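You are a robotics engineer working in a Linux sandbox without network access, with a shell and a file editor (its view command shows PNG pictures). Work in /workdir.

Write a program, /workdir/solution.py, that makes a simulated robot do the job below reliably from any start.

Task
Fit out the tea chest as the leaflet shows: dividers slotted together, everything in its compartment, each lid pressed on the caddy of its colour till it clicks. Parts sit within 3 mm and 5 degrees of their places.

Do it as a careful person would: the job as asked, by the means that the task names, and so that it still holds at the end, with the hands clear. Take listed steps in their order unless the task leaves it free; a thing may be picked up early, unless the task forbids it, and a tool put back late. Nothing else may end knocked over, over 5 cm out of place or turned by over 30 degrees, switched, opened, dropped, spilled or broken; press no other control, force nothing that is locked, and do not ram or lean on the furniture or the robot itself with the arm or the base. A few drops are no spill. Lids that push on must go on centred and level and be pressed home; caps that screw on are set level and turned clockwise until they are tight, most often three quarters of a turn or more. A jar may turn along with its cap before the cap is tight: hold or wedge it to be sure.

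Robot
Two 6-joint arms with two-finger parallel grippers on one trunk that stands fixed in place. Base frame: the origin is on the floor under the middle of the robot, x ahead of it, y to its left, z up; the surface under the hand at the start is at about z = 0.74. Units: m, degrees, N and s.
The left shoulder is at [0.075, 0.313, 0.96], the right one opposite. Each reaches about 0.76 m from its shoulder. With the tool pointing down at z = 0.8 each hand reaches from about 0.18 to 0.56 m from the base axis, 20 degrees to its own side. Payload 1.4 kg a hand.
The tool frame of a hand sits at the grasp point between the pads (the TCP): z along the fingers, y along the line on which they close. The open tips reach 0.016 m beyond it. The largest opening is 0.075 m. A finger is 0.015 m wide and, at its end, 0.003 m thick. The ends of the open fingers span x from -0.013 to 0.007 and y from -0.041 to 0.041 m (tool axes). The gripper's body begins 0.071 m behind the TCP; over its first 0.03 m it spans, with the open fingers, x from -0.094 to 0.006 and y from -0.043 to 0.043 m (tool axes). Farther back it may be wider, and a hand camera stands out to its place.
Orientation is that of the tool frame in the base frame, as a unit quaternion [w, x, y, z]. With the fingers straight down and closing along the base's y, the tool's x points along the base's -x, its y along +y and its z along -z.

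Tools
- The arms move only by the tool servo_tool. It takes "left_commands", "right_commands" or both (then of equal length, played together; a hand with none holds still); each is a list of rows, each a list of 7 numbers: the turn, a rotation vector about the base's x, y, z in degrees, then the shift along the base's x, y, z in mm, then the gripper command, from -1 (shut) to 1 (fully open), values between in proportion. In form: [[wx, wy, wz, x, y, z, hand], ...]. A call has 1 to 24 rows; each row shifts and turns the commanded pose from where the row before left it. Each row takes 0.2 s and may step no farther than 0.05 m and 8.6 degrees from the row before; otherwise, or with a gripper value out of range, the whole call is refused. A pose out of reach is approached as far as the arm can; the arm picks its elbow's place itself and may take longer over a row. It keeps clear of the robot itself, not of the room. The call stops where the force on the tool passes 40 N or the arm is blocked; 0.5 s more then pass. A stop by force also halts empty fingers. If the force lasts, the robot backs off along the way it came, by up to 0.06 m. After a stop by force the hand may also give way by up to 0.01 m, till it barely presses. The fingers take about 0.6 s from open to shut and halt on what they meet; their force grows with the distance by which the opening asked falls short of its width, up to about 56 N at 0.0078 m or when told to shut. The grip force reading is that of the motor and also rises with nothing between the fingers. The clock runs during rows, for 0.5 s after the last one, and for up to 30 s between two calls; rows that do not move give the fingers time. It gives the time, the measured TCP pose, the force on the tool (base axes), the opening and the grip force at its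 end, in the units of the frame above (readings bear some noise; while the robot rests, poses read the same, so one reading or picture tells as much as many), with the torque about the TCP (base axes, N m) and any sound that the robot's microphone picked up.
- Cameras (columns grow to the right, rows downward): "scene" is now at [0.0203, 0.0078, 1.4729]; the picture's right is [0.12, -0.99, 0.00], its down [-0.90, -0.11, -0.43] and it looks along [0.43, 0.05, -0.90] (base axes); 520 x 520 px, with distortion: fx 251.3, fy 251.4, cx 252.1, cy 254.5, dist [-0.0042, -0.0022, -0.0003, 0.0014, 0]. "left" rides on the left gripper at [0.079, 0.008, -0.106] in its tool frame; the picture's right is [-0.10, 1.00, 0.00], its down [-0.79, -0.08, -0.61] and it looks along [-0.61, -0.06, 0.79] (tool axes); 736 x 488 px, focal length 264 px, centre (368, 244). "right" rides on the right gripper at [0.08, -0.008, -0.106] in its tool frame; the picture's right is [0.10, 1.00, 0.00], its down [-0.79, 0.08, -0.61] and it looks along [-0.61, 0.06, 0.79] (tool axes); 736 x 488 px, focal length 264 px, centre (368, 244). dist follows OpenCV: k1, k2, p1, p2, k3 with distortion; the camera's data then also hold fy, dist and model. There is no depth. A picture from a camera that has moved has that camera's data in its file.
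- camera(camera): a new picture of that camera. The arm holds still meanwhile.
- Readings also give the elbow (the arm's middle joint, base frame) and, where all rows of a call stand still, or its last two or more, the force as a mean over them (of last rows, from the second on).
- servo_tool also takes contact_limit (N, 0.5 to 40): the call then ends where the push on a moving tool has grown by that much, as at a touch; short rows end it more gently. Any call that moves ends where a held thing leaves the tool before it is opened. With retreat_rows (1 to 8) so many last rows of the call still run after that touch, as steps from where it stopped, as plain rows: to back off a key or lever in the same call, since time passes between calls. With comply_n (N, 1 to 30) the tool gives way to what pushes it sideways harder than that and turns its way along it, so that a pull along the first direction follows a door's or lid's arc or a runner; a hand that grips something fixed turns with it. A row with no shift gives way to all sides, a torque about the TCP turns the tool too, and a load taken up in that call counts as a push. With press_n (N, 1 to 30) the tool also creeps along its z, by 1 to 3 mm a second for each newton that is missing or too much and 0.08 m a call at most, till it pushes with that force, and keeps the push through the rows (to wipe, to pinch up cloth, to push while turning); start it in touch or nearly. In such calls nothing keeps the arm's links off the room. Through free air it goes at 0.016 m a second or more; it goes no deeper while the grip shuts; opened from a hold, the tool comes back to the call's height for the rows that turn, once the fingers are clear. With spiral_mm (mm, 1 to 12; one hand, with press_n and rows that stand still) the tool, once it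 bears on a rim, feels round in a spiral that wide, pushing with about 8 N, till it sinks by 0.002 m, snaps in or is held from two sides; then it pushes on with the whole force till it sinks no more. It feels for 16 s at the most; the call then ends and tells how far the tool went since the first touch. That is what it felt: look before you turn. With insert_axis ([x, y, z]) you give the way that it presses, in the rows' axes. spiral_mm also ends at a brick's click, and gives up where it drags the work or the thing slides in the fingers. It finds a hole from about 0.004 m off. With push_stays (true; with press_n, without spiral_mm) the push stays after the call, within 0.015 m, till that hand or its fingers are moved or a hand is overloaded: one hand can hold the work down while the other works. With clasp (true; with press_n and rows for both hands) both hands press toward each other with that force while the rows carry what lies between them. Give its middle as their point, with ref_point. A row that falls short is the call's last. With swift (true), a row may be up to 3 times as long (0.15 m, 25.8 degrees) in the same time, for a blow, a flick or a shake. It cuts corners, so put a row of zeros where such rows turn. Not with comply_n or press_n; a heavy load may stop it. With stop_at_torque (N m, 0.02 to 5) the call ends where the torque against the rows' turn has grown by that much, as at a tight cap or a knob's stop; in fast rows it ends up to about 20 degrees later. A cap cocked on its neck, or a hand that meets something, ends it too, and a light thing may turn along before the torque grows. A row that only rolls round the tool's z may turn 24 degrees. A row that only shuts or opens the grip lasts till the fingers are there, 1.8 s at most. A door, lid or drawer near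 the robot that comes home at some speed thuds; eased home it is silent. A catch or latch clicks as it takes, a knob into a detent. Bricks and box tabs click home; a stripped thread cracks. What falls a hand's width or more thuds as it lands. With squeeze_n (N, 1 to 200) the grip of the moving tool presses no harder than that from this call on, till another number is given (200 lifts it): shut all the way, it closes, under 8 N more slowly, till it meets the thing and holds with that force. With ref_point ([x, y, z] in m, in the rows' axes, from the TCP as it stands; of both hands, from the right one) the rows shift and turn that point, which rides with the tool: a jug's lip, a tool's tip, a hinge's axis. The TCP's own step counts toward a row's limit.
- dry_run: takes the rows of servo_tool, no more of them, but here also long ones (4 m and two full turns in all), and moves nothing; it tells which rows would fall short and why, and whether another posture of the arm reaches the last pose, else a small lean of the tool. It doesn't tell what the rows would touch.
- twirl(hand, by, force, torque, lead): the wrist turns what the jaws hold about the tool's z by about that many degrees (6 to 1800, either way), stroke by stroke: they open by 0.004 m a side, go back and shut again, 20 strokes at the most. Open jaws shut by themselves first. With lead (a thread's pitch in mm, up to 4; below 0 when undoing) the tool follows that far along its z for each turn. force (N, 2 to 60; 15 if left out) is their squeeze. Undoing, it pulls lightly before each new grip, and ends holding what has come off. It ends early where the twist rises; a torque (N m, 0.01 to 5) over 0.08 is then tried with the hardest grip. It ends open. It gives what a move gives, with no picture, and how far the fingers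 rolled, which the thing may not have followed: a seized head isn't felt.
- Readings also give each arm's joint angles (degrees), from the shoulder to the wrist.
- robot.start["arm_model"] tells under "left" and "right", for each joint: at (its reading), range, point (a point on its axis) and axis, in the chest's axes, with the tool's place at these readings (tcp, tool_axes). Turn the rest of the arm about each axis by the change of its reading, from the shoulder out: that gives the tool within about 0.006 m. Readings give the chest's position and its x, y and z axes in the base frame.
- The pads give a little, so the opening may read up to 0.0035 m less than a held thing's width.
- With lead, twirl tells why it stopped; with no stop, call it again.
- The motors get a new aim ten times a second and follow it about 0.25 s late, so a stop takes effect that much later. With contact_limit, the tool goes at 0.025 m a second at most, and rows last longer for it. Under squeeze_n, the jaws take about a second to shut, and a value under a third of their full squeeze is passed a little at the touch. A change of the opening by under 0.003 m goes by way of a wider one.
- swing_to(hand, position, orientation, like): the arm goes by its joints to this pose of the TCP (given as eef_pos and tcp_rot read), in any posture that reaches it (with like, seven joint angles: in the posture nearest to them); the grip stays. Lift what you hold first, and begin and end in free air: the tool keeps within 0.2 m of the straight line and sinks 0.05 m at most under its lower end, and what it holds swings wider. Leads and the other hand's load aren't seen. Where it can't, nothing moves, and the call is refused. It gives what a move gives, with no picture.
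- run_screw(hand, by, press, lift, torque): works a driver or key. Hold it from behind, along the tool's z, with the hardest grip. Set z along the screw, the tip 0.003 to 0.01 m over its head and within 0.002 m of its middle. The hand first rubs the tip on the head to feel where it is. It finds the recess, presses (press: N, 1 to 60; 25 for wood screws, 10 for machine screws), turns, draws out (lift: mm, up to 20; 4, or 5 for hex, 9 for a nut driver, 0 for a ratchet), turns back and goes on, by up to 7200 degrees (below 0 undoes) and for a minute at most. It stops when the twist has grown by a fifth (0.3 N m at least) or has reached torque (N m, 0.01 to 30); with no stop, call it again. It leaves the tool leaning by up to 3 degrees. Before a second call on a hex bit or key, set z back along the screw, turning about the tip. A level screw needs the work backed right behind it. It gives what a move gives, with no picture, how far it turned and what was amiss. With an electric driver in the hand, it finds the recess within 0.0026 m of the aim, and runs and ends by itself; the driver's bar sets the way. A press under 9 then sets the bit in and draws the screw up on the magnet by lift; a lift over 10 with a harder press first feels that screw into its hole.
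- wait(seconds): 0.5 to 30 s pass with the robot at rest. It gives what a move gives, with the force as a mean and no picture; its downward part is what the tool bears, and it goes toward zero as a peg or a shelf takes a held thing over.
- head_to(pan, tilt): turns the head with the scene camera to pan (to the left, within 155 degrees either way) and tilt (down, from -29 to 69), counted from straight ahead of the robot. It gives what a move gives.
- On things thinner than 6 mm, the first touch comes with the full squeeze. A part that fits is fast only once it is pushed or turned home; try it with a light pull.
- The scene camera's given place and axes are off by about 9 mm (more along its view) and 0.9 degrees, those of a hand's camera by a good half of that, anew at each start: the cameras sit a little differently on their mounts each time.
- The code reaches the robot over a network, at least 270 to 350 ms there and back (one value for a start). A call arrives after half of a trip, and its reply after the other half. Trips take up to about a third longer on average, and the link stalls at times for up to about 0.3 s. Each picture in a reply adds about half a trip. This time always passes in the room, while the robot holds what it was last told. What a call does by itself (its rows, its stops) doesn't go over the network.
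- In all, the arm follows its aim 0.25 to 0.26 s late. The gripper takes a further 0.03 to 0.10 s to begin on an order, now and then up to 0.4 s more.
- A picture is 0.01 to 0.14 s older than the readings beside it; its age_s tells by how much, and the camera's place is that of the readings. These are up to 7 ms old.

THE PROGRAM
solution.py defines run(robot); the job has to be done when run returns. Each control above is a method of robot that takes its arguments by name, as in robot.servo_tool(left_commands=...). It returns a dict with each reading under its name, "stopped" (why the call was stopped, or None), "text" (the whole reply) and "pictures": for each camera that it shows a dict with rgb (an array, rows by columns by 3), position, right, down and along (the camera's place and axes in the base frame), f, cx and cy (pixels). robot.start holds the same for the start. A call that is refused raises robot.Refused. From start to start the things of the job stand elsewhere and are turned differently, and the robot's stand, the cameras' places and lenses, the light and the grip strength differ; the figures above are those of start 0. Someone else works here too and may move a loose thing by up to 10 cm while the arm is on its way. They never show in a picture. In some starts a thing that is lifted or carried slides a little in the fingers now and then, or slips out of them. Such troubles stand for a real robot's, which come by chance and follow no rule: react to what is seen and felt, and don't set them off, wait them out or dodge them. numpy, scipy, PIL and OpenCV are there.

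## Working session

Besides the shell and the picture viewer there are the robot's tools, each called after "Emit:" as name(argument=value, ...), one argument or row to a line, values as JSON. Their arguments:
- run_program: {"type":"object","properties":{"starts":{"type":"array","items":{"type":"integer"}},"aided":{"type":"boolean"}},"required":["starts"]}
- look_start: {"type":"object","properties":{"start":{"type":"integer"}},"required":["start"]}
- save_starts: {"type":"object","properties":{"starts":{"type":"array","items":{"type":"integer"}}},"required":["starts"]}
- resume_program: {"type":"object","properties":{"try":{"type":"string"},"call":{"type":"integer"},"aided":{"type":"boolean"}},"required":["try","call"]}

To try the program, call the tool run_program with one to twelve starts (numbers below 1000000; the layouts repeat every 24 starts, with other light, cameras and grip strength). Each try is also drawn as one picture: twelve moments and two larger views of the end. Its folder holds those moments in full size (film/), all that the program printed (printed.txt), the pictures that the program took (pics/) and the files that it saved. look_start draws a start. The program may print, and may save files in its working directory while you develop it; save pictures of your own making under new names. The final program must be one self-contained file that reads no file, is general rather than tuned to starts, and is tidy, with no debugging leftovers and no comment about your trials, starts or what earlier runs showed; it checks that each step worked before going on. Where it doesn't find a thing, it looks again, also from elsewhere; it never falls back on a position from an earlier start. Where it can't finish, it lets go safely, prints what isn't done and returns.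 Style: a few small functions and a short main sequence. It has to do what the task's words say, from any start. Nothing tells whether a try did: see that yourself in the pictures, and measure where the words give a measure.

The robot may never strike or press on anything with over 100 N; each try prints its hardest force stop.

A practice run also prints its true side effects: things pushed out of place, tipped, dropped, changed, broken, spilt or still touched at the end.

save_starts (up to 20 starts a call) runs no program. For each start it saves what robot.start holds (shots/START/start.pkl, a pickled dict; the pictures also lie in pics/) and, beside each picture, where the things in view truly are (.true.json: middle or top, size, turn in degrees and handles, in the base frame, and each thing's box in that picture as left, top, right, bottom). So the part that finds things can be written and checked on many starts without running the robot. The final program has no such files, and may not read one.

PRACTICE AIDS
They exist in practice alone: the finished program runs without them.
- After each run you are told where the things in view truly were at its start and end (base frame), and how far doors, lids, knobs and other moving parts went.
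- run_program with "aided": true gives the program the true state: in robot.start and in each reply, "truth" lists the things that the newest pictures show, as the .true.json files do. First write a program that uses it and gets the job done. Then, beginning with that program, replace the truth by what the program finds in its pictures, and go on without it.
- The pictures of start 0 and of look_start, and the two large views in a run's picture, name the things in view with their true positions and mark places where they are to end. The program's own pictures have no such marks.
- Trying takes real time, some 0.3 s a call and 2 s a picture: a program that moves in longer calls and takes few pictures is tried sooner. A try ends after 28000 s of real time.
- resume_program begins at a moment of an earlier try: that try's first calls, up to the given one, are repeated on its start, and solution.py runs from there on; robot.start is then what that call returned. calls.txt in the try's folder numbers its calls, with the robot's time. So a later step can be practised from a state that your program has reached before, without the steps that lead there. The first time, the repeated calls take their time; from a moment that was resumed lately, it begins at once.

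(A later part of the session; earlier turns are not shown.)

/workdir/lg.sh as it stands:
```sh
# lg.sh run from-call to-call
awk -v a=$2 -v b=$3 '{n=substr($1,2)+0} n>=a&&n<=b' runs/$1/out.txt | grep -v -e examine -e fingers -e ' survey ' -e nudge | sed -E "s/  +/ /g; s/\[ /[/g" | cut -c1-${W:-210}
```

```bash
cd /workdir; sed -n '555,590p' runs/021_start95/out.txt | sed -E "s/  +/ /g; s/\[ /[/g" | cut -c1-190; echo; sed -n '470,520p' runs/021_start87/out.txt | sed -E "s/  +/ /g; s/\[ /[/g" | cut -c1-190
```

```text
[342 p115 t626] release [-0.46 -0.14 2.51 0.04 0.03 -0.01]
[344 p115 t629] move right 5 miss [2.65 0.5 5.15 0.08 -0.7 -0.28] F [4.2, 0.6, -1.8]
[345 p116 t629] chest right [0.08 0.15 -0.35 -0. -0.12 -0. ] q 0.90 shown 0.61 [0.33 0.33 0.33 0.11 0.13 0.1 ]
[345 p116 t629] standing purple caddy [28.74 -111.82 7.86 -0.02 0.07 41.29] q 0.87 0.81 shown 0.66
[345 p116 t629] TRUTH stowed purple caddy [28.74 -111.82 7.86 -0.02 0.07 41.29] []
[345 p116 t629] DONE purple caddy at y = -112 mm 1 0.78
[345 p116 t629] PLAN [('green lid', 'left', inf), ('green lid', 'right', 49.4)]
[346 p116 t634] move right 11 miss [1.48 -1.42 -2.27 -0.02 -0.45 0.11] F [-3.2, 0.2, -0.1]
[347 p117 t634] sight green lid [-2.47 2.44 -1.42 0.06 0.08 0.15] q 0.87 0.97 shown 1.00 [0.49 0.33 0.41 0.34 0.26 1.41]
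[347 p117 t634] take green lid right 46.24 tilt 54.67 55.00 at [767.34 -396.64 737.18 -0.01 0.33 -2.39]
[348 p117 t637] move right 7 miss [-0.59 2.48 3.5 -0.08 -0.1 0.12] F [-6.0, 0.2, -2.2]
[349 p118 t637] sight green lid [0.45 0.3 -0.21 -0.03 0.28 -0.04] q 0.97 0.34 shown 0.93 [0.54 0.33 0.33 0.22 0.2 3.79]
[350 p118 t639] nudge [1.75 1.83 2.44 -0.04 -0.22 0.09]
[351 p118 t641] move right 3 miss [-2.83 0.18 -3.57 0.08 0.89 0.09] F [-1.0, 0.0, 3.3]
[352 p118 t642] nudge [-2.63 0.06 -2.96 0.06 0.74 0.03]
[353 p118 t643] nudge [-2.34 -0.18 -3.48 0.07 0.79 -0.09]
[354 p118 t644] nudge [-0.41 -0.4 -1.43 0. 0.13 -0.09]
[355 p118 t646] gripped green lid 0.00 [0.34 -0.46 -0.29 -0.04 -0.27 -0.1 ]
[356 p118 t648] SETBACK the green lid was missed
[357 p118 t651] move right 10 miss [2.58 -0.23 -4.91 -0.11 -0.52 0.11] F [-1.1, 0.4, -0.5]
[358 p118 t656] move right 20 miss [0.06 -0.21 2.97 0.07 -0.51 -0.33] F [1.9, 0.1, 0.9]
[358 p118 t656] survey right 23.98 57.80
[359 p118 t660] move right 16 miss [-0.2 0.19 -2.37 0.08 -0.08 0.4 ] F [-1.5, 0.4, 0.3]
[360 p119 t660] survey right 20.33 32.78
[361 p119 t663] move right 6 miss [0.03 -0.38 -0.15 -0.24 0.28 -0.31] F [3.7, -0.5, 0.5]
[362 p120 t663] survey right 8.79 12.28
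[363 p120 t666] move right 6 miss [-0.5 -1.6 1.11 0.06 -0.01 -0.08] F [-3.1, 1.7, -0.7]
[364 p121 t666] survey right 2.34 3.32
[365 p121 t671] move right 14 miss [0.5 2.47 -1.39 0.15 0.24 -0.01] F [0.9, -0.8, -1.4]
[366 p122 t671] survey right 0.24 0.50
[367 p122 t675] move right 14 miss [-0.69 -1.83 2.52 0.21 -0.27 0.03] F [0.3, 0.9, 1.0]
[367 p122 t675] search green lid None
[367 p122 t675] SETBACK the green lid is not to be seen
[367 p122 t675] survey left 91.61 357.00
[368 p122 t681] move left 13 miss [-0.84 1.1 -0.69 0.12 0.15 -0.2 ] F [-3.2, 0.8, -0.4]
[369 p123 t681] survey left 78.57 261.70

[293 p96 t536] move right 2 miss [-1.01 1.87 -2.42 0.35 0.38 -0.16] F [11.2, -5.2, 0.4]
[294 p97 t536] sight blue caddy [0.43 0.23 0.68 0.05 -0.11 -1.26] q 0.93 0.82 shown 1.00 [0.35 0.33 0.39 0.18 0.18 3.51]
[295 p97 t538] move right 4 miss [-0.96 -0.85 2.27 -0.24 0.1 0.31] F [-0.1, -0.8, 1.0]
[296 p97 t540] gripped blue caddy 44.30 [-2.35 -0.71 -1.99 -0.08 0.16 0.07]
[296 p97 t540] destination False [321.47 -49.57 740. 0. 0. 40. ] tilt 14.89 margin 58.40
[298 p97 t547] move right 28 miss [-2.13 2.56 -3.3 0.11 0.45 -0.02] F [-0.1, 0.3, 1.2]
[299 p97 t548] nudge [-2.05 0.53 -2.9 0.06 0.31 0.14]
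[300 p97 t551] lean right miss [1.3 -2.88 4.05 -0.25 -0.28 -0.28] F [-2.1, -1.8, 3.4] [-0.01, 0.07, -0.03]
[302 p97 t554] move right 6 miss [4.51 -3.03 2.57 -0.09 -0.54 -0.11] F [0.1, 0.5, -1.7]
[302 p97 t554] PLAN [('blue caddy', 'left', 9.5), ('blue caddy', 'right', 5.6)]
[303 p97 t558] move right 10 miss [-1.54 1.32 -0.63 -0.01 0.02 0.29] F [-1.2, -0.6, -0.7]
[304 p98 t558] sight blue caddy [0.03 0.44 1.2 0.13 -0.03 -0.5 ] q 0.90 0.68 shown 1.00 [0.34 0.35 0.47 0.18 0.19 3.2 ]
[304 p98 t558] take blue caddy right 5.58 tilt 10.00 10.00 at [323.09 -52.28 741.2 0.12 -0.07 39.5 ]
[305 p98 t564] move right 19 miss [-1.38 -0.01 1.47 0.07 -0. -0.29] F [-0.3, -0.7, 0.7]
[306 p99 t564] sight blue caddy [-1.44 1.54 -0.98 -0.05 0.31 0.52] q 0.95 0.67 shown 1.00 [0.35 0.33 0.4 0.18 0.18 3.49]
[307 p99 t566] move right 4 miss [-0.19 0.71 -2.02 0.06 0.06 -0.09] F [-0.1, 0.7, 1.4]
[308 p99 t568] gripped blue caddy 44.30 [-0.6 -0. -3.61 -0.07 0.07 0.25]
[308 p99 t568] destination False [372.28 -244.36 740. 0. 0. 10. ] tilt 9.94 margin 52.43
[309 p99 t572] move right 16 miss [2. -1.34 -1.96 -0.09 -0.04 0.11] F [-2.7, -0.7, 1.8]
[310 p99 t575] lean right miss [-0.72 1.13 2.31 0.3 0.23 0.18] F [-0.4, 0.2, 2.0] [-0.03, 0.04, -0.01]
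[312 p99 t578] move right 6 miss [-0.14 0.96 2.23 0.1 0. 0.23] F [0.2, 0.7, -1.1]
[312 p99 t578] PLAN [('blue caddy', 'left', 11.5), ('blue caddy', 'right', 5.6)]
[313 p99 t583] move right 10 miss [-2.32 -1.67 -1.95 -0.2 0.51 -0.36] F [-0.3, -0.1, 0.5]
[314 p100 t583] sight blue caddy [1.22 0.92 -0.78 0.07 0.31 -0.21] q 0.88 0.66 shown 1.00 [0.35 0.34 0.47 0.18 0.19 3.18]
[314 p100 t583] take blue caddy right 5.57 tilt 9.72 10.00 at [372.57 -242.02 739.22 0.1 0.31 9.79]
[315 p100 t585] move right 2 miss [0.9 0.93 0.61 -0.13 -0.44 0.3 ] F [-0.2, -0.8, 0.9]
[316 p101 t585] sight blue caddy [-0.25 1.3 0.43 -0.09 0.01 -0.54] q 0.90 0.68 shown 1.00 [0.35 0.33 0.42 0.18 0.17 3.5 ]
[317 p101 t588] move right 4 miss [-2.02 0.75 -0.41 0.12 0.18 -0.09] F [-7.1, -2.5, 1.0]
[318 p101 t589] nudge [0.22 0.48 -0.06 0.05 -0.04 -0.1 ]
[319 p101 t590] gripped blue caddy 44.70 [0.6 0.36 0.02 -0.01 -0.14 -0.16]
[319 p101 t590] destination True [524.99 -169.68 747.53 0.13 -0.18 51.5 ] tilt 10.31 margin 32.70
[320 p101 t592] TEXT heard: thud, thud stopped in row 8 (right hand): the held thing left the tool; the commanded pose is now the measured one
[320 p101 t592] SETBACK the blue caddy has slipped out
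[321 p101 t596] TEXT heard: thud, thud
[321 p101 t596] move right 11 miss [-2.38 -1.55 0.65 -0.26 -0.3 -0.5 ] F [1.4, -0.7, 0.9]
[321 p101 t596] survey right 43.08 85.00
[322 p101 t599] move right 10 miss [0.23 1.83 0.54 -0.02 0.27 -0.06] F [0.8, 0.6, 0.5]
[323 p102 t599] survey right 33.13 41.04
[324 p102 t604] move right 14 miss [1.22 -1.46 -0.28 0.69 -0.02 0.37] F [-1.0, 0.4, -0.4]
[325 p103 t604] survey right 5.46 6.84
[326 p103 t608] move right 15 miss [-0.33 -0.83 -0.83 0.08 0.51 0.02] F [-1.2, -1.2, -0.6]
[327 p104 t608] survey right 0.16 0.31
[328 p104 t612] move right 10 miss [0.17 2.26 1.88 0.26 -0.26 -0.23] F [1.3, -0.9, 1.0]
[328 p104 t612] examine blue caddy False [330.5 -449.39 780. ] 0 
[328 p104 t612] examine blue caddy True [330.5 -449.39 780. ] 0 
[328 p104 t612] search blue caddy None
[328 p104 t612] SETBACK the blue caddy is not to be seen
[328 p104 t612] survey left 94.24 336.60
[329 p104 t618] move left 16 miss [2.03 -0.18 0.07 -0.06 -0.9 0.02] F [-11.4, 4.1, -3.3]
[330 p105 t618] survey left 84.27 238.18
[331 p105 t621] move left 4 miss [1.31 1.88 2.05 0.37 0.59 0.21] F [3.8, -1.4, 1.5]
```

```bash
cd /workdir; cat slips.py; grep -h -B4 'slipped out' runs/01[2-9]_*/out.txt runs/02*/out.txt | grep -e TEXT -e gripped -e destination -e slipped | sed -E "s/  +/ /g; s/\[ /[/g" | cut -c1-150 | tail -90; grep -c 'slipped out' runs/01[2-9]_*/out.txt runs/02*/out.txt | grep -v ':0'
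```

```text
from dev import *
for run in sorted(glob.glob('runs/01[0-9]*')):
    if not os.path.exists(run+'/log.pkl') or not os.path.exists(run+'/out.txt'): continue
    txt=open(run+'/out.txt').read()
    if 'left the tool' not in txt: continue
    L=readlog(run[5:])
    for m in re.finditer(r'\[(\d+) p\d+ t(\d+)\] TEXT stopped in row (\d+) \((\w+) hand\): the held',txt):
        k=int(m[1]); g=list(re.finditer(r'\[(\d+) p\d+ t(\d+)\] gripped ([a-z ]+)',txt[:m.start()]))[-1]; h=m[4]
        p0=np.array(L[int(g[1])][2][h+'_eef_pos'])*1000; p=np.array(L[k][2][h+'_eef_pos'])*1000
        s=re.search(r'search [a-z ]+(\[.*?\]|None)',txt[m.end():])
        print(run[5:],g[3],'row',m[3],'of',len(L[k][1][h+'_commands']),'calls',k-int(g[1]),'dt',round(L[k][2]['clock']-L[int(g[1])][2]['clock'],1),'from',p0.round(),'moved',(p-p0).round(),'found',s and s[1])
[229 p83 t456] TEXT stopped in row 13 (left hand): the held thing left the tool; the commanded pose is now the measured one
[229 p83 t456] SETBACK the green caddy has slipped out
[541 p153 t1001] gripped pink carton 46.40 [-0.78 -0.46 -1.5 -0.15 0.17 -0.1 ]
[541 p153 t1001] destination True [534.97 -113.9 746.94 0.37 -0.27 0.32] tilt 15.04 margin 35.97
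[542 p153 t1004] TEXT stopped in row 8 (right hand): the held thing left the tool; the commanded pose is now the measured one
[542 p153 t1004] SETBACK the pink carton has slipped out
[559 p159 t1047] gripped pink carton 46.40 [-1.1 0.25 0.08 -0.02 0.15 0.03]
[559 p159 t1047] destination True [534.97 -113.9 746.94 0.37 -0.27 0.32] tilt 15.33 margin 35.88
[560 p159 t1049] TEXT stopped in row 8 (right hand): the held thing left the tool; the commanded pose is now the measured one
[560 p159 t1049] SETBACK the pink carton has slipped out
[395 p130 t655] gripped red caddy 44.10 [-0.78 -0.44 -2.02 -0.03 0.11 -0.24]
[395 p130 t655] destination True [523.04 -115.37 746.88 -0.35 -0.57 117.44] tilt 9.91 margin 16.42
[396 p130 t658] TEXT heard: thud stopped in row 10 (right hand): the held thing left the tool; the commanded pose is now the measured one
[396 p130 t658] SETBACK the red caddy has slipped out
[1089 p274 t1785] gripped white jar 40.50 [-1.39 0.25 0.5 -0.05 0.1 0.33]
[1089 p274 t1785] destination True [467.36 -61.86 747.95 -0.19 -0.24 124.55] tilt 5.16 margin 23.73
[1090 p274 t1787] TEXT stopped in row 9 (right hand): the held thing left the tool; the commanded pose is now the measured one
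[1090 p274 t1787] SETBACK the white jar has slipped out
[322 p107 t580] gripped blue caddy 44.30 [-0.33 0.73 -0.75 -0.25 -0.32 0.22]
[322 p107 t580] destination True [534.97 -126.3 748.39 0.05 0.16 47.92] tilt 14.60 margin 32.65
[323 p107 t583] TEXT stopped in row 8 (right hand): the held thing left the tool; the commanded pose is now the measured one
[323 p107 t583] SETBACK the blue caddy has slipped out
[652 p196 t1175] gripped pink carton 46.10 [0.02 0.45 0.5 0.05 0.06 0.09]
[652 p196 t1175] destination True [479.07 -69.86 747.57 0.01 -0.21 -0.09] tilt 25.18 margin 19.19
[653 p196 t1178] TEXT stopped in row 8 (left hand): the held thing left the tool; the commanded pose is now the measured one
[653 p196 t1178] SETBACK the pink carton has slipped out
[696 p207 t1249] gripped amber jar 40.00 [-0.73 0.06 0.17 -0.02 0.09 0.13]
[696 p207 t1249] destination False [332.83 -68.71 740. 0. 0. -50. ] tilt 24.92 margin 67.90
[697 p207 t1252] TEXT stopped in row 8 (left hand): the held thing left the tool; the commanded pose is now the measured one
[697 p207 t1252] SETBACK the amber jar has slipped out
[289 p98 t540] gripped yellow caddy 44.30 [0.33 0.11 -1.74 0.03 0.12 0.15]
[289 p98 t540] destination True [557.88 -16.38 747.24 -0.09 -0. 41.3 ] tilt 29.85 margin 43.87
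[290 p98 t543] TEXT stopped in row 10 (right hand): the held thing left the tool; the commanded pose is now the measured one
[290 p98 t543] SETBACK the yellow caddy has slipped out
[609 p172 t1097] gripped pink carton 46.40 [0.41 1.85 0.21 0.02 -0.04 0.35]
[609 p172 t1097] destination False [354.08 60.35 740. 0. -0. -30. ] tilt 10.04 margin 45.06
[610 p172 t1100] TEXT stopped in row 10 (left hand): the held thing left the tool; the commanded pose is now the measured one
[610 p172 t1100] SETBACK the pink carton has slipped out
[257 p93 t473] gripped yellow caddy 44.30 [-0.29 -0.28 -2.98 0.02 0.22 0.2 ]
[257 p93 t473] destination True [532.1 -10.51 746.48 0.31 -0.17 42.42] tilt 25.05 margin 33.89
[258 p93 t475] TEXT stopped in row 8 (right hand): the held thing left the tool; the commanded pose is now the measured one
[258 p93 t475] SETBACK the yellow caddy has slipped out
[275 p98 t528] gripped yellow caddy 44.70 [-1.54 -0.22 -1.36 0.03 0.13 0.3 ]
[275 p98 t528] destination False [409.36 -67.3 763. -0. -90. -0. ] tilt 5.06 margin 32.83
[276 p98 t531] TEXT stopped in row 9 (right hand): the held thing left the tool; the commanded pose is now the measured one
[276 p98 t531] SETBACK the yellow caddy has slipped out
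[641 p190 t1144] gripped amber jar 40.20 [0.58 0.4 0.43 0.16 0.18 -0.09]
[641 p190 t1144] destination True [480.23 -225.43 747.9 -0.02 0.12 3.19] tilt 9.86 margin 43.20
[642 p190 t1148] TEXT stopped in row 16 (right hand): the held thing left the tool; the commanded pose is now the measured one
[642 p190 t1148] SETBACK the amber jar has slipped out
[697 p209 t1304] gripped amber jar 40.20 [-0.11 -0.94 0.51 0.14 0.38 0.05]
[697 p209 t1304] destination True [480.23 -225.43 747.9 0.01 0.12 33.19] tilt 9.57 margin 42.20
[698 p209 t1307] TEXT stopped in row 8 (right hand): the held thing left the tool; the commanded pose is now the measured one
[698 p209 t1307] SETBACK the amber jar has slipped out
[714 p214 t1348] gripped amber jar 40.30 [-0.29 0.99 -0.24 -0.32 -0.12 0.21]
[714 p214 t1348] destination True [480.23 -225.43 747.9 0.01 0.12 33.19] tilt 10.17 margin 43.31
[715 p214 t1351] TEXT stopped in row 8 (right hand): the held thing left the tool; the commanded pose is now the measured one
[715 p214 t1351] SETBACK the amber jar has slipped out
[76 p29 t200] gripped white jar 39.50 [-0.2 -0.7 -0.36 -0.02 -0.12 -0.18]
[76 p29 t200] destination True [794.73 -447.08 743.6 -0. 0. -9.81] tilt 70.10 margin 3.71
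[77 p29 t202] TEXT stopped in row 7 (right hand): the held thing left the tool; the commanded pose is now the measured one
[77 p29 t202] SETBACK the white jar has slipped out
[841 p231 t1449] gripped amber jar 40.20 [0.45 -0.66 1.99 -0.03 -0.27 0.06]
[841 p231 t1449] destination True [534.57 -1.69 747.61 0.27 0.06 -33.38] tilt 29.89 margin 43.70
[842 p231 t1452] TEXT stopped in row 8 (left hand): the held thing left the tool; the commanded pose is now the measured one
[842 p231 t1452] SETBACK the amber jar has slipped out
[298 p101 t543] gripped yellow caddy 44.40 [0.11 0.65 0.42 -0.34 -0.24 -0.1 ]
[298 p101 t543] destination True [550.04 185.88 747.52 0.17 -0.03 -40.54] tilt 19.96 margin 35.48
[299 p101 t546] TEXT stopped in row 8 (left hand): the held thing left the tool; the commanded pose is now the measured one
[299 p101 t546] SETBACK the yellow caddy has slipped out
[215 p85 t404] gripped green caddy 43.80 [0.67 -2.35 -0.44 0.11 -0.09 -0.23]
[215 p85 t404] destination True [529.1 43.56 748.17 0.2 -0.33 42.23] tilt 30.40 margin 29.09
[216 p85 t407] TEXT stopped in row 11 (right hand): the held thing left the tool; the commanded pose is now the measured one
[216 p85 t407] SETBACK the green caddy has slipped out
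[231 p90 t442] gripped green caddy 44.30 [0.49 -0.86 -1.53 0.13 -0.12 -0.05]
[231 p90 t442] destination True [529.1 43.56 748.17 0.2 -0.33 42.23] tilt 30.29 margin 29.17
[232 p90 t444] TEXT heard: thud stopped in row 10 (right hand): the held thing left the tool; the commanded pose is now the measured one
[232 p90 t444] SETBACK the green caddy has slipped out
[875 p239 t1536] gripped amber jar 39.80 [0.62 0.01 0.63 -0.02 -0.15 0.08]
[875 p239 t1536] destination False [376.71 61.88 740. -0. 0. 50. ] tilt 50.02 margin 49.88
[876 p239 t1539] TEXT stopped in row 10 (right hand): the held thing left the tool; the commanded pose is now the measured one
[876 p239 t1539] SETBACK the amber jar has slipped out
[319 p101 t590] gripped blue caddy 44.70 [0.6 0.36 0.02 -0.01 -0.14 -0.16]
[319 p101 t590] destination True [524.99 -169.68 747.53 0.13 -0.18 51.5 ] tilt 10.31 margin 32.70
[320 p101 t592] TEXT heard: thud, thud stopped in row 8 (right hand): the held thing left the tool; the commanded pose is now the measured one
[320 p101 t592] SETBACK the blue caddy has slipped out
[1012 p376 t2286] gripped white jar 40.10 [-1.03 0.18 -3.32 -0.05 0.69 0.4 ]
[1012 p376 t2286] destination False [342.84 2.94 740. 0. 0. -50. ] tilt 9.31 margin 46.71
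[1013 p376 t2290] TEXT stopped in row 14 (left hand): the held thing left the tool; the commanded pose is now the measured one
[1013 p376 t2290] SETBACK the white jar has slipped out
runs/012_start1/out.txt:1
runs/013_start1/out.txt:2
runs/013_start30/out.txt:3
runs/013_start31/out.txt:4
runs/014_start30/out.txt:3
runs/014_start31/out.txt:2
runs/014_start52/out.txt:3
runs/019_start36/out.txt:2
runs/019_start49/out.txt:2
runs/019_start74/out.txt:3
runs/020_start52/out.txt:1
runs/021_start54/out.txt:1
runs/021_start70/out.txt:1
runs/021_start73/out.txt:3
runs/021_start87/out.txt:1
runs/021_start95/out.txt:1
```

View /workdir/runs/021_start87/film.png

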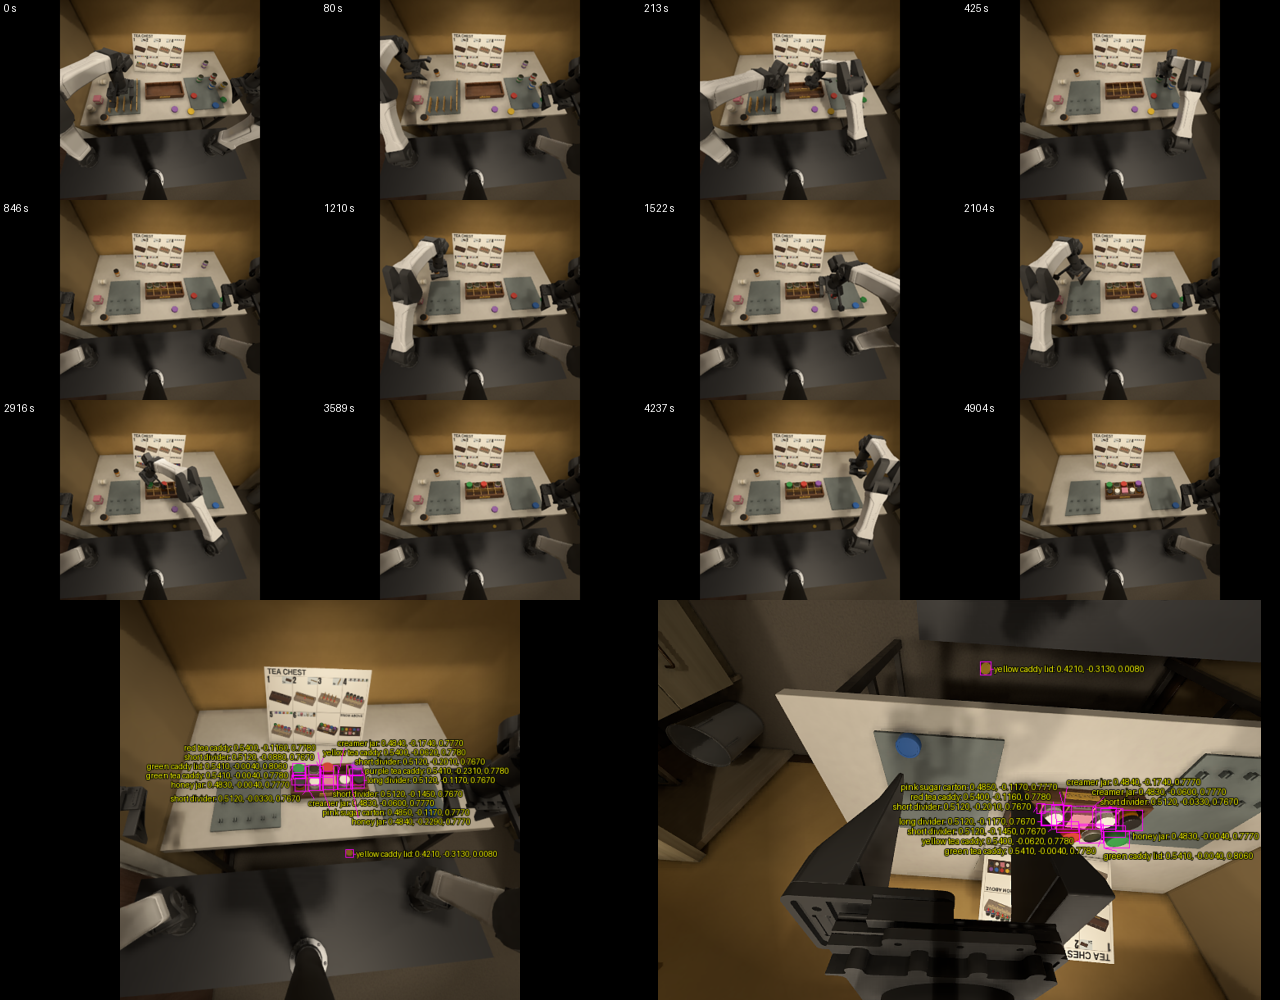

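```bash
cd /workdir; grep -e PLAN -e destination -e 'take ' -e gripped runs/021_start87/out.txt | sed -n '20,60p' | sed -E "s/  +/ /g; s/\[ /[/g" | cut -c1-170; for r in runs/019_* runs/021_*; do echo $r $(grep -c 'gripped' $r/out.txt) $(grep -c 'destination False' $r/out.txt); done
```

```text
[191 p68 t374] take wood short divider left 1.22 tilt 20.02 20.00 at [392.24 241.22 747.95 0.09 -0.02 -0.21]
[195 p69 t380] gripped wood short divider 3.00 [-1.27 -0.03 -1.68 -0.37 0.33 -0.29]
[195 p69 t380] destination True [496.93 -29.51 747.13 0.06 -0.18 0.18] tilt 19.85 margin 40.05
[213 p77 t408] PLAN [('green caddy', 'left', inf), ('green caddy', 'right', 6.1)]
[217 p78 t419] take green caddy right 6.08 tilt 29.62 30.00 at [583.93 -429.46 746.96 -0.26 0.42 -8.11]
[223 p79 t427] gripped green caddy 44.10 [0.45 0.2 -0.73 -0.34 0.11 -0.12]
[223 p79 t427] destination True [525.11 -3.84 746.52 -0.04 0.06 43.4 ] tilt 29.92 margin 49.23
[243 p83 t453] PLAN [('yellow caddy', 'left', inf), ('yellow caddy', 'right', 6.1)]
[245 p84 t460] take yellow caddy right 5.96 tilt 19.81 20.00 at [504.73 -608.21 740.39 -0.45 0.38 -26.9 ]
[251 p85 t469] gripped yellow caddy 44.20 [0.97 0.37 -1.2 -0.2 0.07 -0.13]
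[251 p85 t469] destination True [525.38 -57.83 747.38 0.2 -0.14 31.62] tilt 20.25 margin 41.74
[267 p89 t492] PLAN [('red caddy', 'left', inf), ('red caddy', 'right', 8.2)]
[269 p90 t498] take red caddy right 8.42 tilt 29.75 30.00 at [597.59 -550.87 747.95 -0.28 0.41 1.68]
[277 p91 t509] gripped red caddy 44.40 [-0.08 -0.14 -0.18 -0.07 -0.14 -0.1 ]
[277 p91 t509] destination True [524.54 -114.31 748.12 -0.07 0.17 42.56] tilt 29.98 margin 66.69
[290 p95 t528] PLAN [('blue caddy', 'left', inf), ('blue caddy', 'right', 5.5)]
[292 p96 t533] take blue caddy right 5.48 tilt 14.82 15.00 at [509.13 -510.93 748.09 -0.43 0.36 -7.73]
[296 p97 t540] gripped blue caddy 44.30 [-2.35 -0.71 -1.99 -0.08 0.16 0.07]
[296 p97 t540] destination False [321.47 -49.57 740. 0. 0. 40. ] tilt 14.89 margin 58.40
[302 p97 t554] PLAN [('blue caddy', 'left', 9.5), ('blue caddy', 'right', 5.6)]
[304 p98 t558] take blue caddy right 5.58 tilt 10.00 10.00 at [323.09 -52.28 741.2 0.12 -0.07 39.5 ]
[308 p99 t568] gripped blue caddy 44.30 [-0.6 -0. -3.61 -0.07 0.07 0.25]
[308 p99 t568] destination False [372.28 -244.36 740. 0. 0. 10. ] tilt 9.94 margin 52.43
[312 p99 t578] PLAN [('blue caddy', 'left', 11.5), ('blue caddy', 'right', 5.6)]
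[314 p100 t583] take blue caddy right 5.57 tilt 9.72 10.00 at [372.57 -242.02 739.22 0.1 0.31 9.79]
[319 p101 t590] gripped blue caddy 44.70 [0.6 0.36 0.02 -0.01 -0.14 -0.16]
[319 p101 t590] destination True [524.99 -169.68 747.53 0.13 -0.18 51.5 ] tilt 10.31 margin 32.70
[427 p149 t913] PLAN [('purple caddy', 'left', inf), ('purple caddy', 'right', 24.9)]
[429 p150 t921] take purple caddy right 25.16 tilt 70.00 70.00 at [762.64 -532.75 736.73 -0.31 0.07 -2.53]
[434 p151 t929] gripped purple caddy 41.20 [0.8 0.76 0.67 -0.07 -0.17 0.05]
[434 p151 t929] destination False [371.74 -114.36 740. -0. 0. 70. ] tilt 70.18 margin 20.48
[441 p151 t945] PLAN [('purple caddy', 'left', 8.5), ('purple caddy', 'right', 4.1)]
[443 p152 t950] take purple caddy right 4.10 tilt 9.50 10.00 at [371.92 -113.35 739.09 0.09 0.52 69.59]
[447 p153 t956] gripped purple caddy 44.20 [-0.43 0.95 0.84 -0.1 -0.09 -0.06]
[447 p153 t956] destination True [525.23 -225.68 747.35 0.18 -0.1 1.5 ] tilt 10.15 margin 36.79
[630 p232 t1531] PLAN [('green lid', 'left', inf), ('green lid', 'right', 4.5)]
[632 p233 t1539] take green lid right 4.43 tilt 14.43 25.00 at [384.98 -570.4 745.27 11.74 1.39 -2.92]
[638 p234 t1549] gripped green lid 48.70 [2.49 -0.31 -1.64 -0.31 -0.56 0.17]
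[638 p234 t1549] destination True [525.4 -3.29 797.11 -0.06 -0.18 41.63] tilt 25.64 margin 35.60
[641 p235 t1556] destination True [524.84 -2.48 797.25 0.15 0.13 39.3 ] tilt 25.43 margin 34.81
[643 p236 t1559] destination True [525.63 -2.92 796.57 0.29 0.17 40.1 ] tilt 25.44 margin 34.36
runs/019_start35 26 6
runs/019_start36 31 10
runs/019_start37 26 5
runs/019_start48 30 6
runs/019_start49 29 7
runs/019_start51 29 6
runs/019_start53 35 9
runs/019_start74 37 8
runs/019_start76 24 3
runs/019_start82 31 9
runs/021_start100 29 5
runs/021_start54 36 6
runs/021_start60 27 7
runs/021_start70 33 10
runs/021_start73 37 8
runs/021_start80 29 5
runs/021_start83 28 6
runs/021_start87 32 10
runs/021_start91 33 8
runs/021_start95 24 4
```

```bash
cd /workdir; sed -n '515,548p' runs/021_start70/out.txt | sed -E "s/  +/ /g; s/\[ /[/g" | cut -c1-170; grep -e 'search' -e DONE -e FAILED runs/021_start70/out.txt | sed -E "s/  +/ /g; s/\[ /[/g" | cut -c1-170
```

```text
[293 p99 t537] move left 10 miss [0. -0.52 -1.16 0.02 0.04 -0.3 ] F [-0.5, 0.7, -0.3]
[294 p100 t537] sight yellow caddy [-0.31 0.83 -1.26 -0.07 0.66 2.35] q 0.89 0.42 shown 1.00 [0.35 0.36 0.45 0.19 0.19 2.46]
[294 p100 t537] take yellow caddy left 5.98 tilt 19.43 20.00 at [398.49 262. 738.74 -0.13 0.65 -7.65]
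[295 p100 t539] move left 2 miss [-1.64 0.7 -0.94 0.18 0.31 0.34] F [1.3, -0.1, 0.5]
[296 p101 t539] sight yellow caddy [0.24 0.01 0.03 -0.04 -0.02 0.65] q 0.92 0.47 shown 1.00 [0.36 0.33 0.4 0.19 0.17 3.08]
[297 p101 t541] move left 4 miss [0.12 0.62 0.74 -0.17 -0.06 -0.05] F [0.4, 0.4, 1.2]
[298 p101 t543] gripped yellow caddy 44.40 [0.11 0.65 0.42 -0.34 -0.24 -0.1 ]
[298 p101 t543] destination True [550.04 185.88 747.52 0.17 -0.03 -40.54] tilt 19.96 margin 35.48
[299 p101 t546] TEXT stopped in row 8 (left hand): the held thing left the tool; the commanded pose is now the measured one
[299 p101 t546] SETBACK the yellow caddy has slipped out
[300 p101 t549] move left 11 miss [-2.64 1.53 2.38 0.26 -0.74 0.59] F [1.4, -0.9, 1.1]
[300 p101 t549] survey left 43.18 85.00
[301 p101 t552] move left 8 miss [0.43 -0.15 -2.22 -0.18 0.26 -0.48] F [-1.4, 0.6, -1.2]
[302 p102 t552] survey left 33.40 41.26
[303 p102 t555] move left 7 miss [-1.23 2.37 0.53 -0.25 -0.06 -0.28] F [0.5, -0.3, 0.6]
[304 p103 t555] survey left 5.76 7.53
[305 p103 t559] move left 12 miss [1.27 -1.65 1.27 0.05 -0.28 0.56] F [-1.2, 0.6, 0.3]
[306 p104 t559] survey left 0.79 1.04
[307 p104 t561] move left 4 miss [-0.54 0.12 -2.17 0.13 0.3 -0.26] F [-1.4, 0.7, -0.8]
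[308 p105 t561] survey left -0.01 0.02
[309 p105 t565] move left 12 miss [2.17 2.33 3.23 0.6 -0.85 0.3 ] F [1.0, -0.2, 0.4]
[309 p105 t565] examine yellow caddy False [417.99 231.66 780. ] 0 
[309 p105 t565] examine yellow caddy False [393.43 210.03 780. ] 0 
[309 p105 t565] examine yellow caddy False [427.81 188.41 780. ] 0 
[309 p105 t565] examine yellow caddy True [417.99 231.66 780. ] 0.58 [403.49 211.7 765.4 91.58 -2.5 45.17]
[309 p105 t565] examine yellow caddy True [393.43 210.03 780. ] 0.57 [403.46 211.76 765.48 91.65 -3.15 45.73]
[309 p105 t565] examine yellow caddy True [427.81 188.41 780. ] 0.58 [403.49 211.67 765.39 91.5 -2.26 44.84]
[309 p105 t565] search yellow caddy [389.84 238.38 764.58 91.5 -2.26 44.84]
[309 p105 t565] PLAN [('yellow caddy', 'left', inf), ('yellow caddy', 'right', inf)]
[309 p105 t565] SETBACK the yellow caddy is out of reach
[309 p105 t565] survey left 92.83 397.80
[310 p105 t578] move left 9 miss [-2.19 -1.85 -0.66 -0.74 0.24 -0.24] F [-0.4, 0.1, 0.6]
[311 p106 t578] survey left 83.15 301.95
[312 p106 t581] move left 9 miss [1.01 -0.51 -0.65 0.09 0.04 0.18] F [-2.1, -0.5, -0.3]
[85 p35 t188] DONE wood long divider at y = 0 mm 1 0.00
[113 p45 t235] DONE wood short divider at y = -84 mm 1 0.00
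[150 p59 t290] DONE wood short divider at y = -28 mm 1 0.00
[196 p77 t354] DONE wood short divider at y = 28 mm 1 0.00
[220 p87 t396] DONE wood short divider at y = 84 mm 1 0.00
[263 p95 t471] DONE green caddy at y = 112 mm 2 2.79
[309 p105 t565] search yellow caddy [389.84 238.38 764.58 91.5 -2.26 44.84]
[336 p117 t631] search yellow caddy [389.73 238.35 766.01 89.42 14.43 27.56]
[336 p117 t631] FAILED yellow caddy at y = 56 mm 5 False
[377 p125 t729] DONE red caddy at y = 0 mm 2 2.59
[377 p125 t729] FAILED yellow caddy at y = 56 mm 6 False
[404 p131 t774] DONE blue caddy at y = -56 mm 1 3.59
[404 p131 t774] FAILED yellow caddy at y = 56 mm 7 False
[429 p137 t819] DONE purple caddy at y = -112 mm 1 1.58
[429 p137 t819] FAILED yellow caddy at y = 56 mm 8 False
[474 p146 t903] DONE green closed caddy at y = 112 mm 2 0.72
[474 p146 t903] FAILED yellow caddy at y = 56 mm 9 False
[507 p153 t956] DONE red closed caddy at y = 0 mm 1 1.48
[507 p153 t956] FAILED yellow caddy at y = 56 mm 10 False
[540 p160 t1010] DONE blue closed caddy at y = -56 mm 1 1.84
[540 p160 t1010] FAILED yellow caddy at y = 56 mm 11 False
[570 p167 t1065] DONE purple closed caddy at y = -112 mm 1 1.61
[570 p167 t1065] FAILED yellow caddy at y = 56 mm 12 False
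[608 p175 t1135] DONE pink carton at y = 0 mm 2 0.60
[608 p175 t1135] FAILED yellow caddy at y = 56 mm 13 False
[635 p181 t1180] DONE amber jar at y = -112 mm 1 0.92
[635 p181 t1180] FAILED yellow caddy at y = 56 mm 14 False
[750 p203 t1332] FAILED white jar at y = -56 mm 10 False
[780 p209 t1379] DONE white jar at y = 56 mm 1 0.50
[797 p214 t1417] search yellow caddy [378.9 286.86 769.79 81.95 39.84 18.91]
[859 p226 t1564] DONE yellow caddy at y = 56 mm 19 0.67
[917 p240 t1661] DONE yellow closed caddy at y = 56 mm 3 0.90
[1005 p259 t1783] FAILED white jar at y = -56 mm 20 False
```

View /workdir/runs/021_start70/film.png

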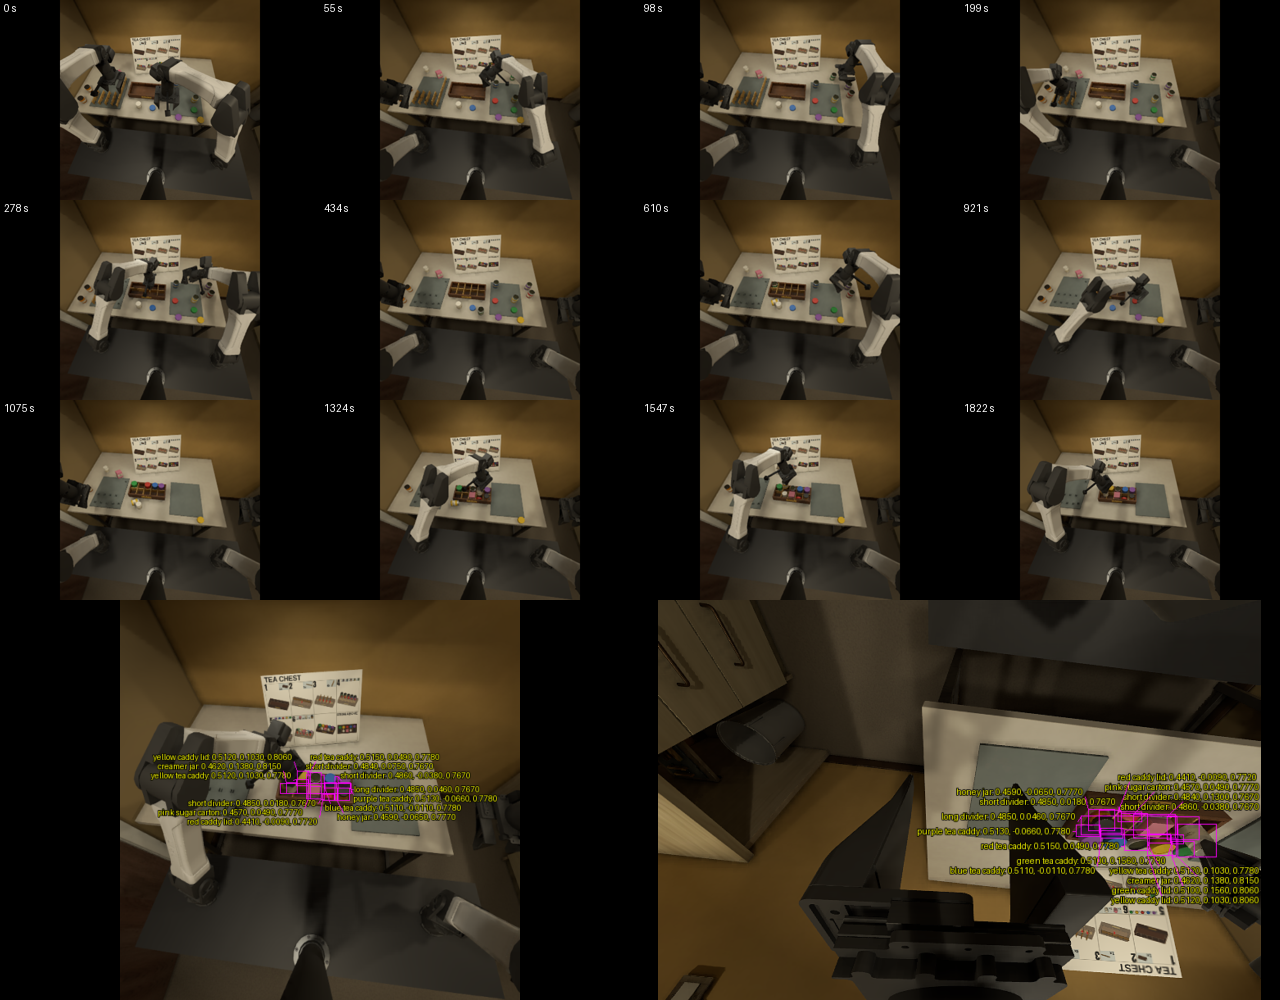

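```bash
cd /workdir; W=150 sh lg.sh 021_start70 490 560 | grep -v -e TRUTH -e ' move '; 
```

```text
[493 p150 t939] lean left miss [-0.55 -0.02 -0.45 0.07 0.07 -0.25] F [0.0, 0.2, 3.3] [0.02, 0.06, 0.01]
[493 p150 t939] on caddy [1.8 1.43 0.55 0.01 0.09 -0.25]
[494 p150 t941] TEXT heard: snap
[494 p150 t941] press 6 miss [-1.68 0.67 -2.33 0.22 0.27 -0.13] F [-2.3, 0.2, 9.8] True
[494 p150 t941] pressed [0.4 1.25 -1.34 -0. 0.35 -0.13]
[495 p150 t944] press 2 miss [-0.53 -0.04 -1.75 0.22 0.28 -0.11] F [1.9, -0.5, 4.8] True
[496 p151 t944] chest left [-0.33 0.39 -1.33 0.11 -0.25 -0.02] q 0.90 shown 0.49 [0.32 0.33 0.33 0.11 0.13 0.11]
[496 p151 t944] standing red closed caddy [29.7 -1.13 7.69 0.01 0.06 -36.34] q 0.65 0.48 shown 0.44
[498 p152 t946] chest left [0.72 0.42 -0.84 0.04 -0.31 0.07] q 0.91 shown 0.49 [0.32 0.33 0.33 0.11 0.13 0.11]
[504 p152 t953] release [-0.06 0.44 4.47 -0.08 0.1 -0. ]
[507 p153 t956] chest left [-0.34 -0.42 -0.52 0.14 -0.28 0.01] q 0.92 shown 0.48 [0.34 0.35 0.35 0.12 0.16 0.11]
[507 p153 t956] standing red closed caddy [27.79 1.45 7.86 0.03 0.07 -36.67] q 0.63 0.59 shown 0.60
[507 p153 t956] DONE red closed caddy at y = 0 mm 1 1.48
[507 p153 t956] PLAN [('yellow caddy', 'left', inf), ('yellow caddy', 'right', inf)]
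[507 p153 t956] SETBACK the yellow caddy is out of reach
[507 p153 t956] FAILED yellow caddy at y = 56 mm 10 False
[508 p153 t963] FINAL wood long divider at y = 0 mm [0. 0. 0. -0. -0. 180.]
[508 p153 t963] FINAL wood short divider at y = -84 mm [-0. 0. 0. 0. -0. -0.]
[508 p153 t963] FINAL wood short divider at y = -28 mm [0. 0. 0. 0. 0. -0.]
[508 p153 t963] FINAL wood short divider at y = 28 mm [0. 0. -0. -0. -0. -0.]
[508 p153 t963] FINAL wood short divider at y = 84 mm [0. 0. -0. -0. -0. 0.]
[508 p153 t963] FINAL blue caddy at y = -56 mm [1.74 3.14 -0.07 -0.03 0.07 41.87]
[508 p153 t963] FINAL purple caddy at y = -112 mm [1.58 -0. -0.13 -0.03 0.07 44.54]
[508 p153 t963] FINAL green closed caddy at y = 112 mm [-0.57 0.44 -0.04 0.02 0.03 -8.76]
[508 p153 t963] FINAL red closed caddy at y = 0 mm [-0.21 1.45 -0.14 0.03 0.07 -36.67]
[508 p153 t963] PLAN [('blue lid', 'left', 10.1), ('blue lid', 'right', 8.7)]
[510 p154 t969] sight blue lid [0.03 1.64 2.8 -0.41 0.43 1.74] q 0.95 1.00 shown 1.00 [0.35 0.43 0.47 0.28 0.32 1.57]
[510 p154 t969] take blue lid right 8.62 tilt 34.50 35.00 at [374.41 74.17 739.95 -0.43 0.26 -6.9 ]
[512 p155 t972] sight blue lid [-0.42 0.6 0.29 0.41 -0.16 0.51] q 0.91 0.95 shown 1.00 [0.46 0.33 0.37 0.27 0.24 3.9 ]
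[514 p155 t976] gripped blue lid 47.30 [-0.1 0.17 -0.21 -0.01 0.05 0.23]
[514 p155 t976] destination True [547.35 73.01 797.48 -0.01 -0.32 55.62] tilt 35.23 margin 28.93
[516 p156 t979] chest right [0.85 1.62 -1.07 0.06 0.08 -0.04] q 0.89 shown 0.46 [0.33 0.34 0.33 0.11 0.15 0.11]
[516 p156 t979] load blue lid [-0.66 0.07 -0.4 -0.21 0.4 0.15] q 0.69 0.91 shown 1.00 [0.4 0.33 0.48 0.41 0.28 0.52]
[516 p156 t979] standing blue caddy [29.69 -52.65 7.96 -0.02 0.05 42.95] q 0.83 0.73 shown 0.55
[518 p157 t981] chest right [-0.38 1.22 -1.38 0.03 0.14 0.06] q 0.90 shown 0.49 [0.33 0.33 0.33 0.11 0.15 0.11]
[518 p157 t981] load blue lid [0.27 -0.06 -0.23 -0.32 -0.35 0.22] q 0.68 0.88 shown 1.00 [0.43 0.33 0.53 0.42 0.28 0.53]
[525 p157 t991] lean right miss [0.12 -0.04 0.78 -0.01 -0.02 0.13] F [5.2, 4.0, 0.7] [-0.05, 0.03, 0.01]
[525 p157 t991] on caddy [3.76 0.33 1.78 -0.02 -0.01 0.13]
[526 p157 t993] press 6 miss [-0.96 0.24 -3.02 0.13 0.08 -0.14] F [1.4, 0.8, 9.2] False
[526 p157 t993] pressed [3.4 1.41 -2.02 0.13 -0.06 -0.14]
[527 p157 t996] TEXT heard: snap
[527 p157 t996] press 12 miss [-2.06 0.21 -7.4 -0.07 0.63 0.05] F [2.2, 0.7, 17.4] True
[527 p157 t996] pressed [2.6 2.42 -6.44 0.48 0.41 0.05]
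[528 p157 t998] press 2 miss [-1.63 -0.5 -1.97 -0.02 0.12 -0.1 ] F [-4.3, -2.0, 2.9] True
[529 p158 t998] chest right [-1.02 0.09 -2.57 -0.05 0.22 0.04] q 0.92 shown 0.49 [0.33 0.32 0.32 0.1 0.15 0.11]
[529 p158 t998] standing blue closed caddy [28.96 -52.38 7.99 0.02 0.02 56.36] q 0.78 0.70 shown 0.32
[531 p159 t1000] chest right [2.32 -1.15 -0.4 0.09 -0.01 -0.16] q 0.91 shown 0.47 [0.33 0.32 0.33 0.1 0.15 0.11]
[537 p159 t1007] release [-0.28 0.54 1.22 -0.06 -0.01 0.13]
[540 p160 t1010] chest right [0.07 -0.11 -0.47 0.07 0.07 0.03] q 0.89 shown 0.45 [0.33 0.36 0.34 0.11 0.16 0.11]
[540 p160 t1010] standing blue closed caddy [29.08 -57.49 8.03 0.01 0.08 56.38] q 0.89 0.86 shown 0.51
[540 p160 t1010] DONE blue closed caddy at y = -56 mm 1 1.84
[540 p160 t1010] PLAN [('yellow caddy', 'left', inf), ('yellow caddy', 'right', inf)]
[540 p160 t1010] SETBACK the yellow caddy is out of reach
[540 p160 t1010] FAILED yellow caddy at y = 56 mm 11 False
[542 p160 t1020] FINAL wood long divider at y = 0 mm [0. 0. -0. -0. 0. 180.]
[542 p160 t1020] FINAL wood short divider at y = -84 mm [-0. 0. 0. 0. -0. -0.]
[542 p160 t1020] FINAL wood short divider at y = -28 mm [-0. 0. 0. 0. 0. -0.]
[542 p160 t1020] FINAL wood short divider at y = 28 mm [0. 0. 0. -0. -0. -0.]
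[542 p160 t1020] FINAL wood short divider at y = 84 mm [0. 0. 0. -0. -0. 0.]
[542 p160 t1020] FINAL purple caddy at y = -112 mm [1.58 -0. -0.13 -0.03 0.07 44.54]
[542 p160 t1020] FINAL green closed caddy at y = 112 mm [-0.57 0.44 -0.04 0.02 0.03 -8.76]
[542 p160 t1020] FINAL red closed caddy at y = 0 mm [-0.21 1.45 -0.14 0.03 0.07 -36.67]
[542 p160 t1020] FINAL blue closed caddy at y = -56 mm [1.08 -1.49 0.03 0.01 0.08 56.38]
[542 p160 t1020] PLAN [('purple lid', 'left', 6.8), ('purple lid', 'right', 6.9)]
[545 p161 t1028] sight purple lid [-2.01 -1.29 1.3 0.71 1.14 0.42] q 0.84 0.99 shown 1.00 [0.47 0.36 0.68 1.02 0.52 2.75]
[545 p161 t1028] take purple lid left 6.77 tilt 21.24 30.00 at [316.52 -127.51 744.71 -0.56 -10.84 4.75]
[547 p162 t1031] sight purple lid [0.58 0.23 0.71 0.16 -1.27 0.86] q 0.85 0.98 shown 1.00 [0.47 0.33 0.48 0.83 0.52 3.73]
[549 p162 t1035] gripped purple lid 47.50 [-0.12 -0. 0.46 -0.06 -0.3 -0.1 ]
[549 p162 t1035] destination True [548.73 18.68 797.36 0.04 0.09 -48.06] tilt 29.69 margin 27.74
[551 p163 t1040] chest left [-1.11 -2.48 -1.29 -0.47 0.06 0.13] q 0.95 shown 0.23 [0.36 0.37 0.48 0.17 0.23 0.15]
[551 p163 t1040] load purple lid [-0.27 0. 1.21 -0.5 -0.49 0.29] q 0.67 0.86 shown 1.00 [0.39 0.33 0.49 0.39 0.32 0.55]
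[551 p163 t1040] standing purple caddy [29.53 -112.43 8.21 0.03 0.03 43.28] q 0.86 0.60 shown 0.42
[553 p164 t1042] chest left [-0.06 0.18 -1.53 -0.51 0.03 0. ] q 0.91 shown 0.22 [0.35 0.35 0.43 0.15 0.22 0.14]
[553 p164 t1042] load purple lid [0.04 -0.03 0.65 -0.52 -1.5 0.28] q 0.65 0.85 shown 1.00 [0.39 0.33 0.51 0.42 0.38 0.56]
[559 p164 t1051] lean left miss [0.91 -0.67 1.19 -0.09 -0.15 -0.01] F [-10.8, 4.7, 1.1] [0.01, 0.03, 0.0]
[559 p164 t1051] on caddy [2.54 1.08 2.2 0.05 -0.17 -0.01]
[560 p164 t1053] press 6 miss [-0.55 0.34 -3.09 0.18 0.28 0.16] F [-2.4, 1.9, 7.6] False
[560 p164 t1053] pressed [0.59 0.66 -2.11 -0.08 0.31 0.16]
```

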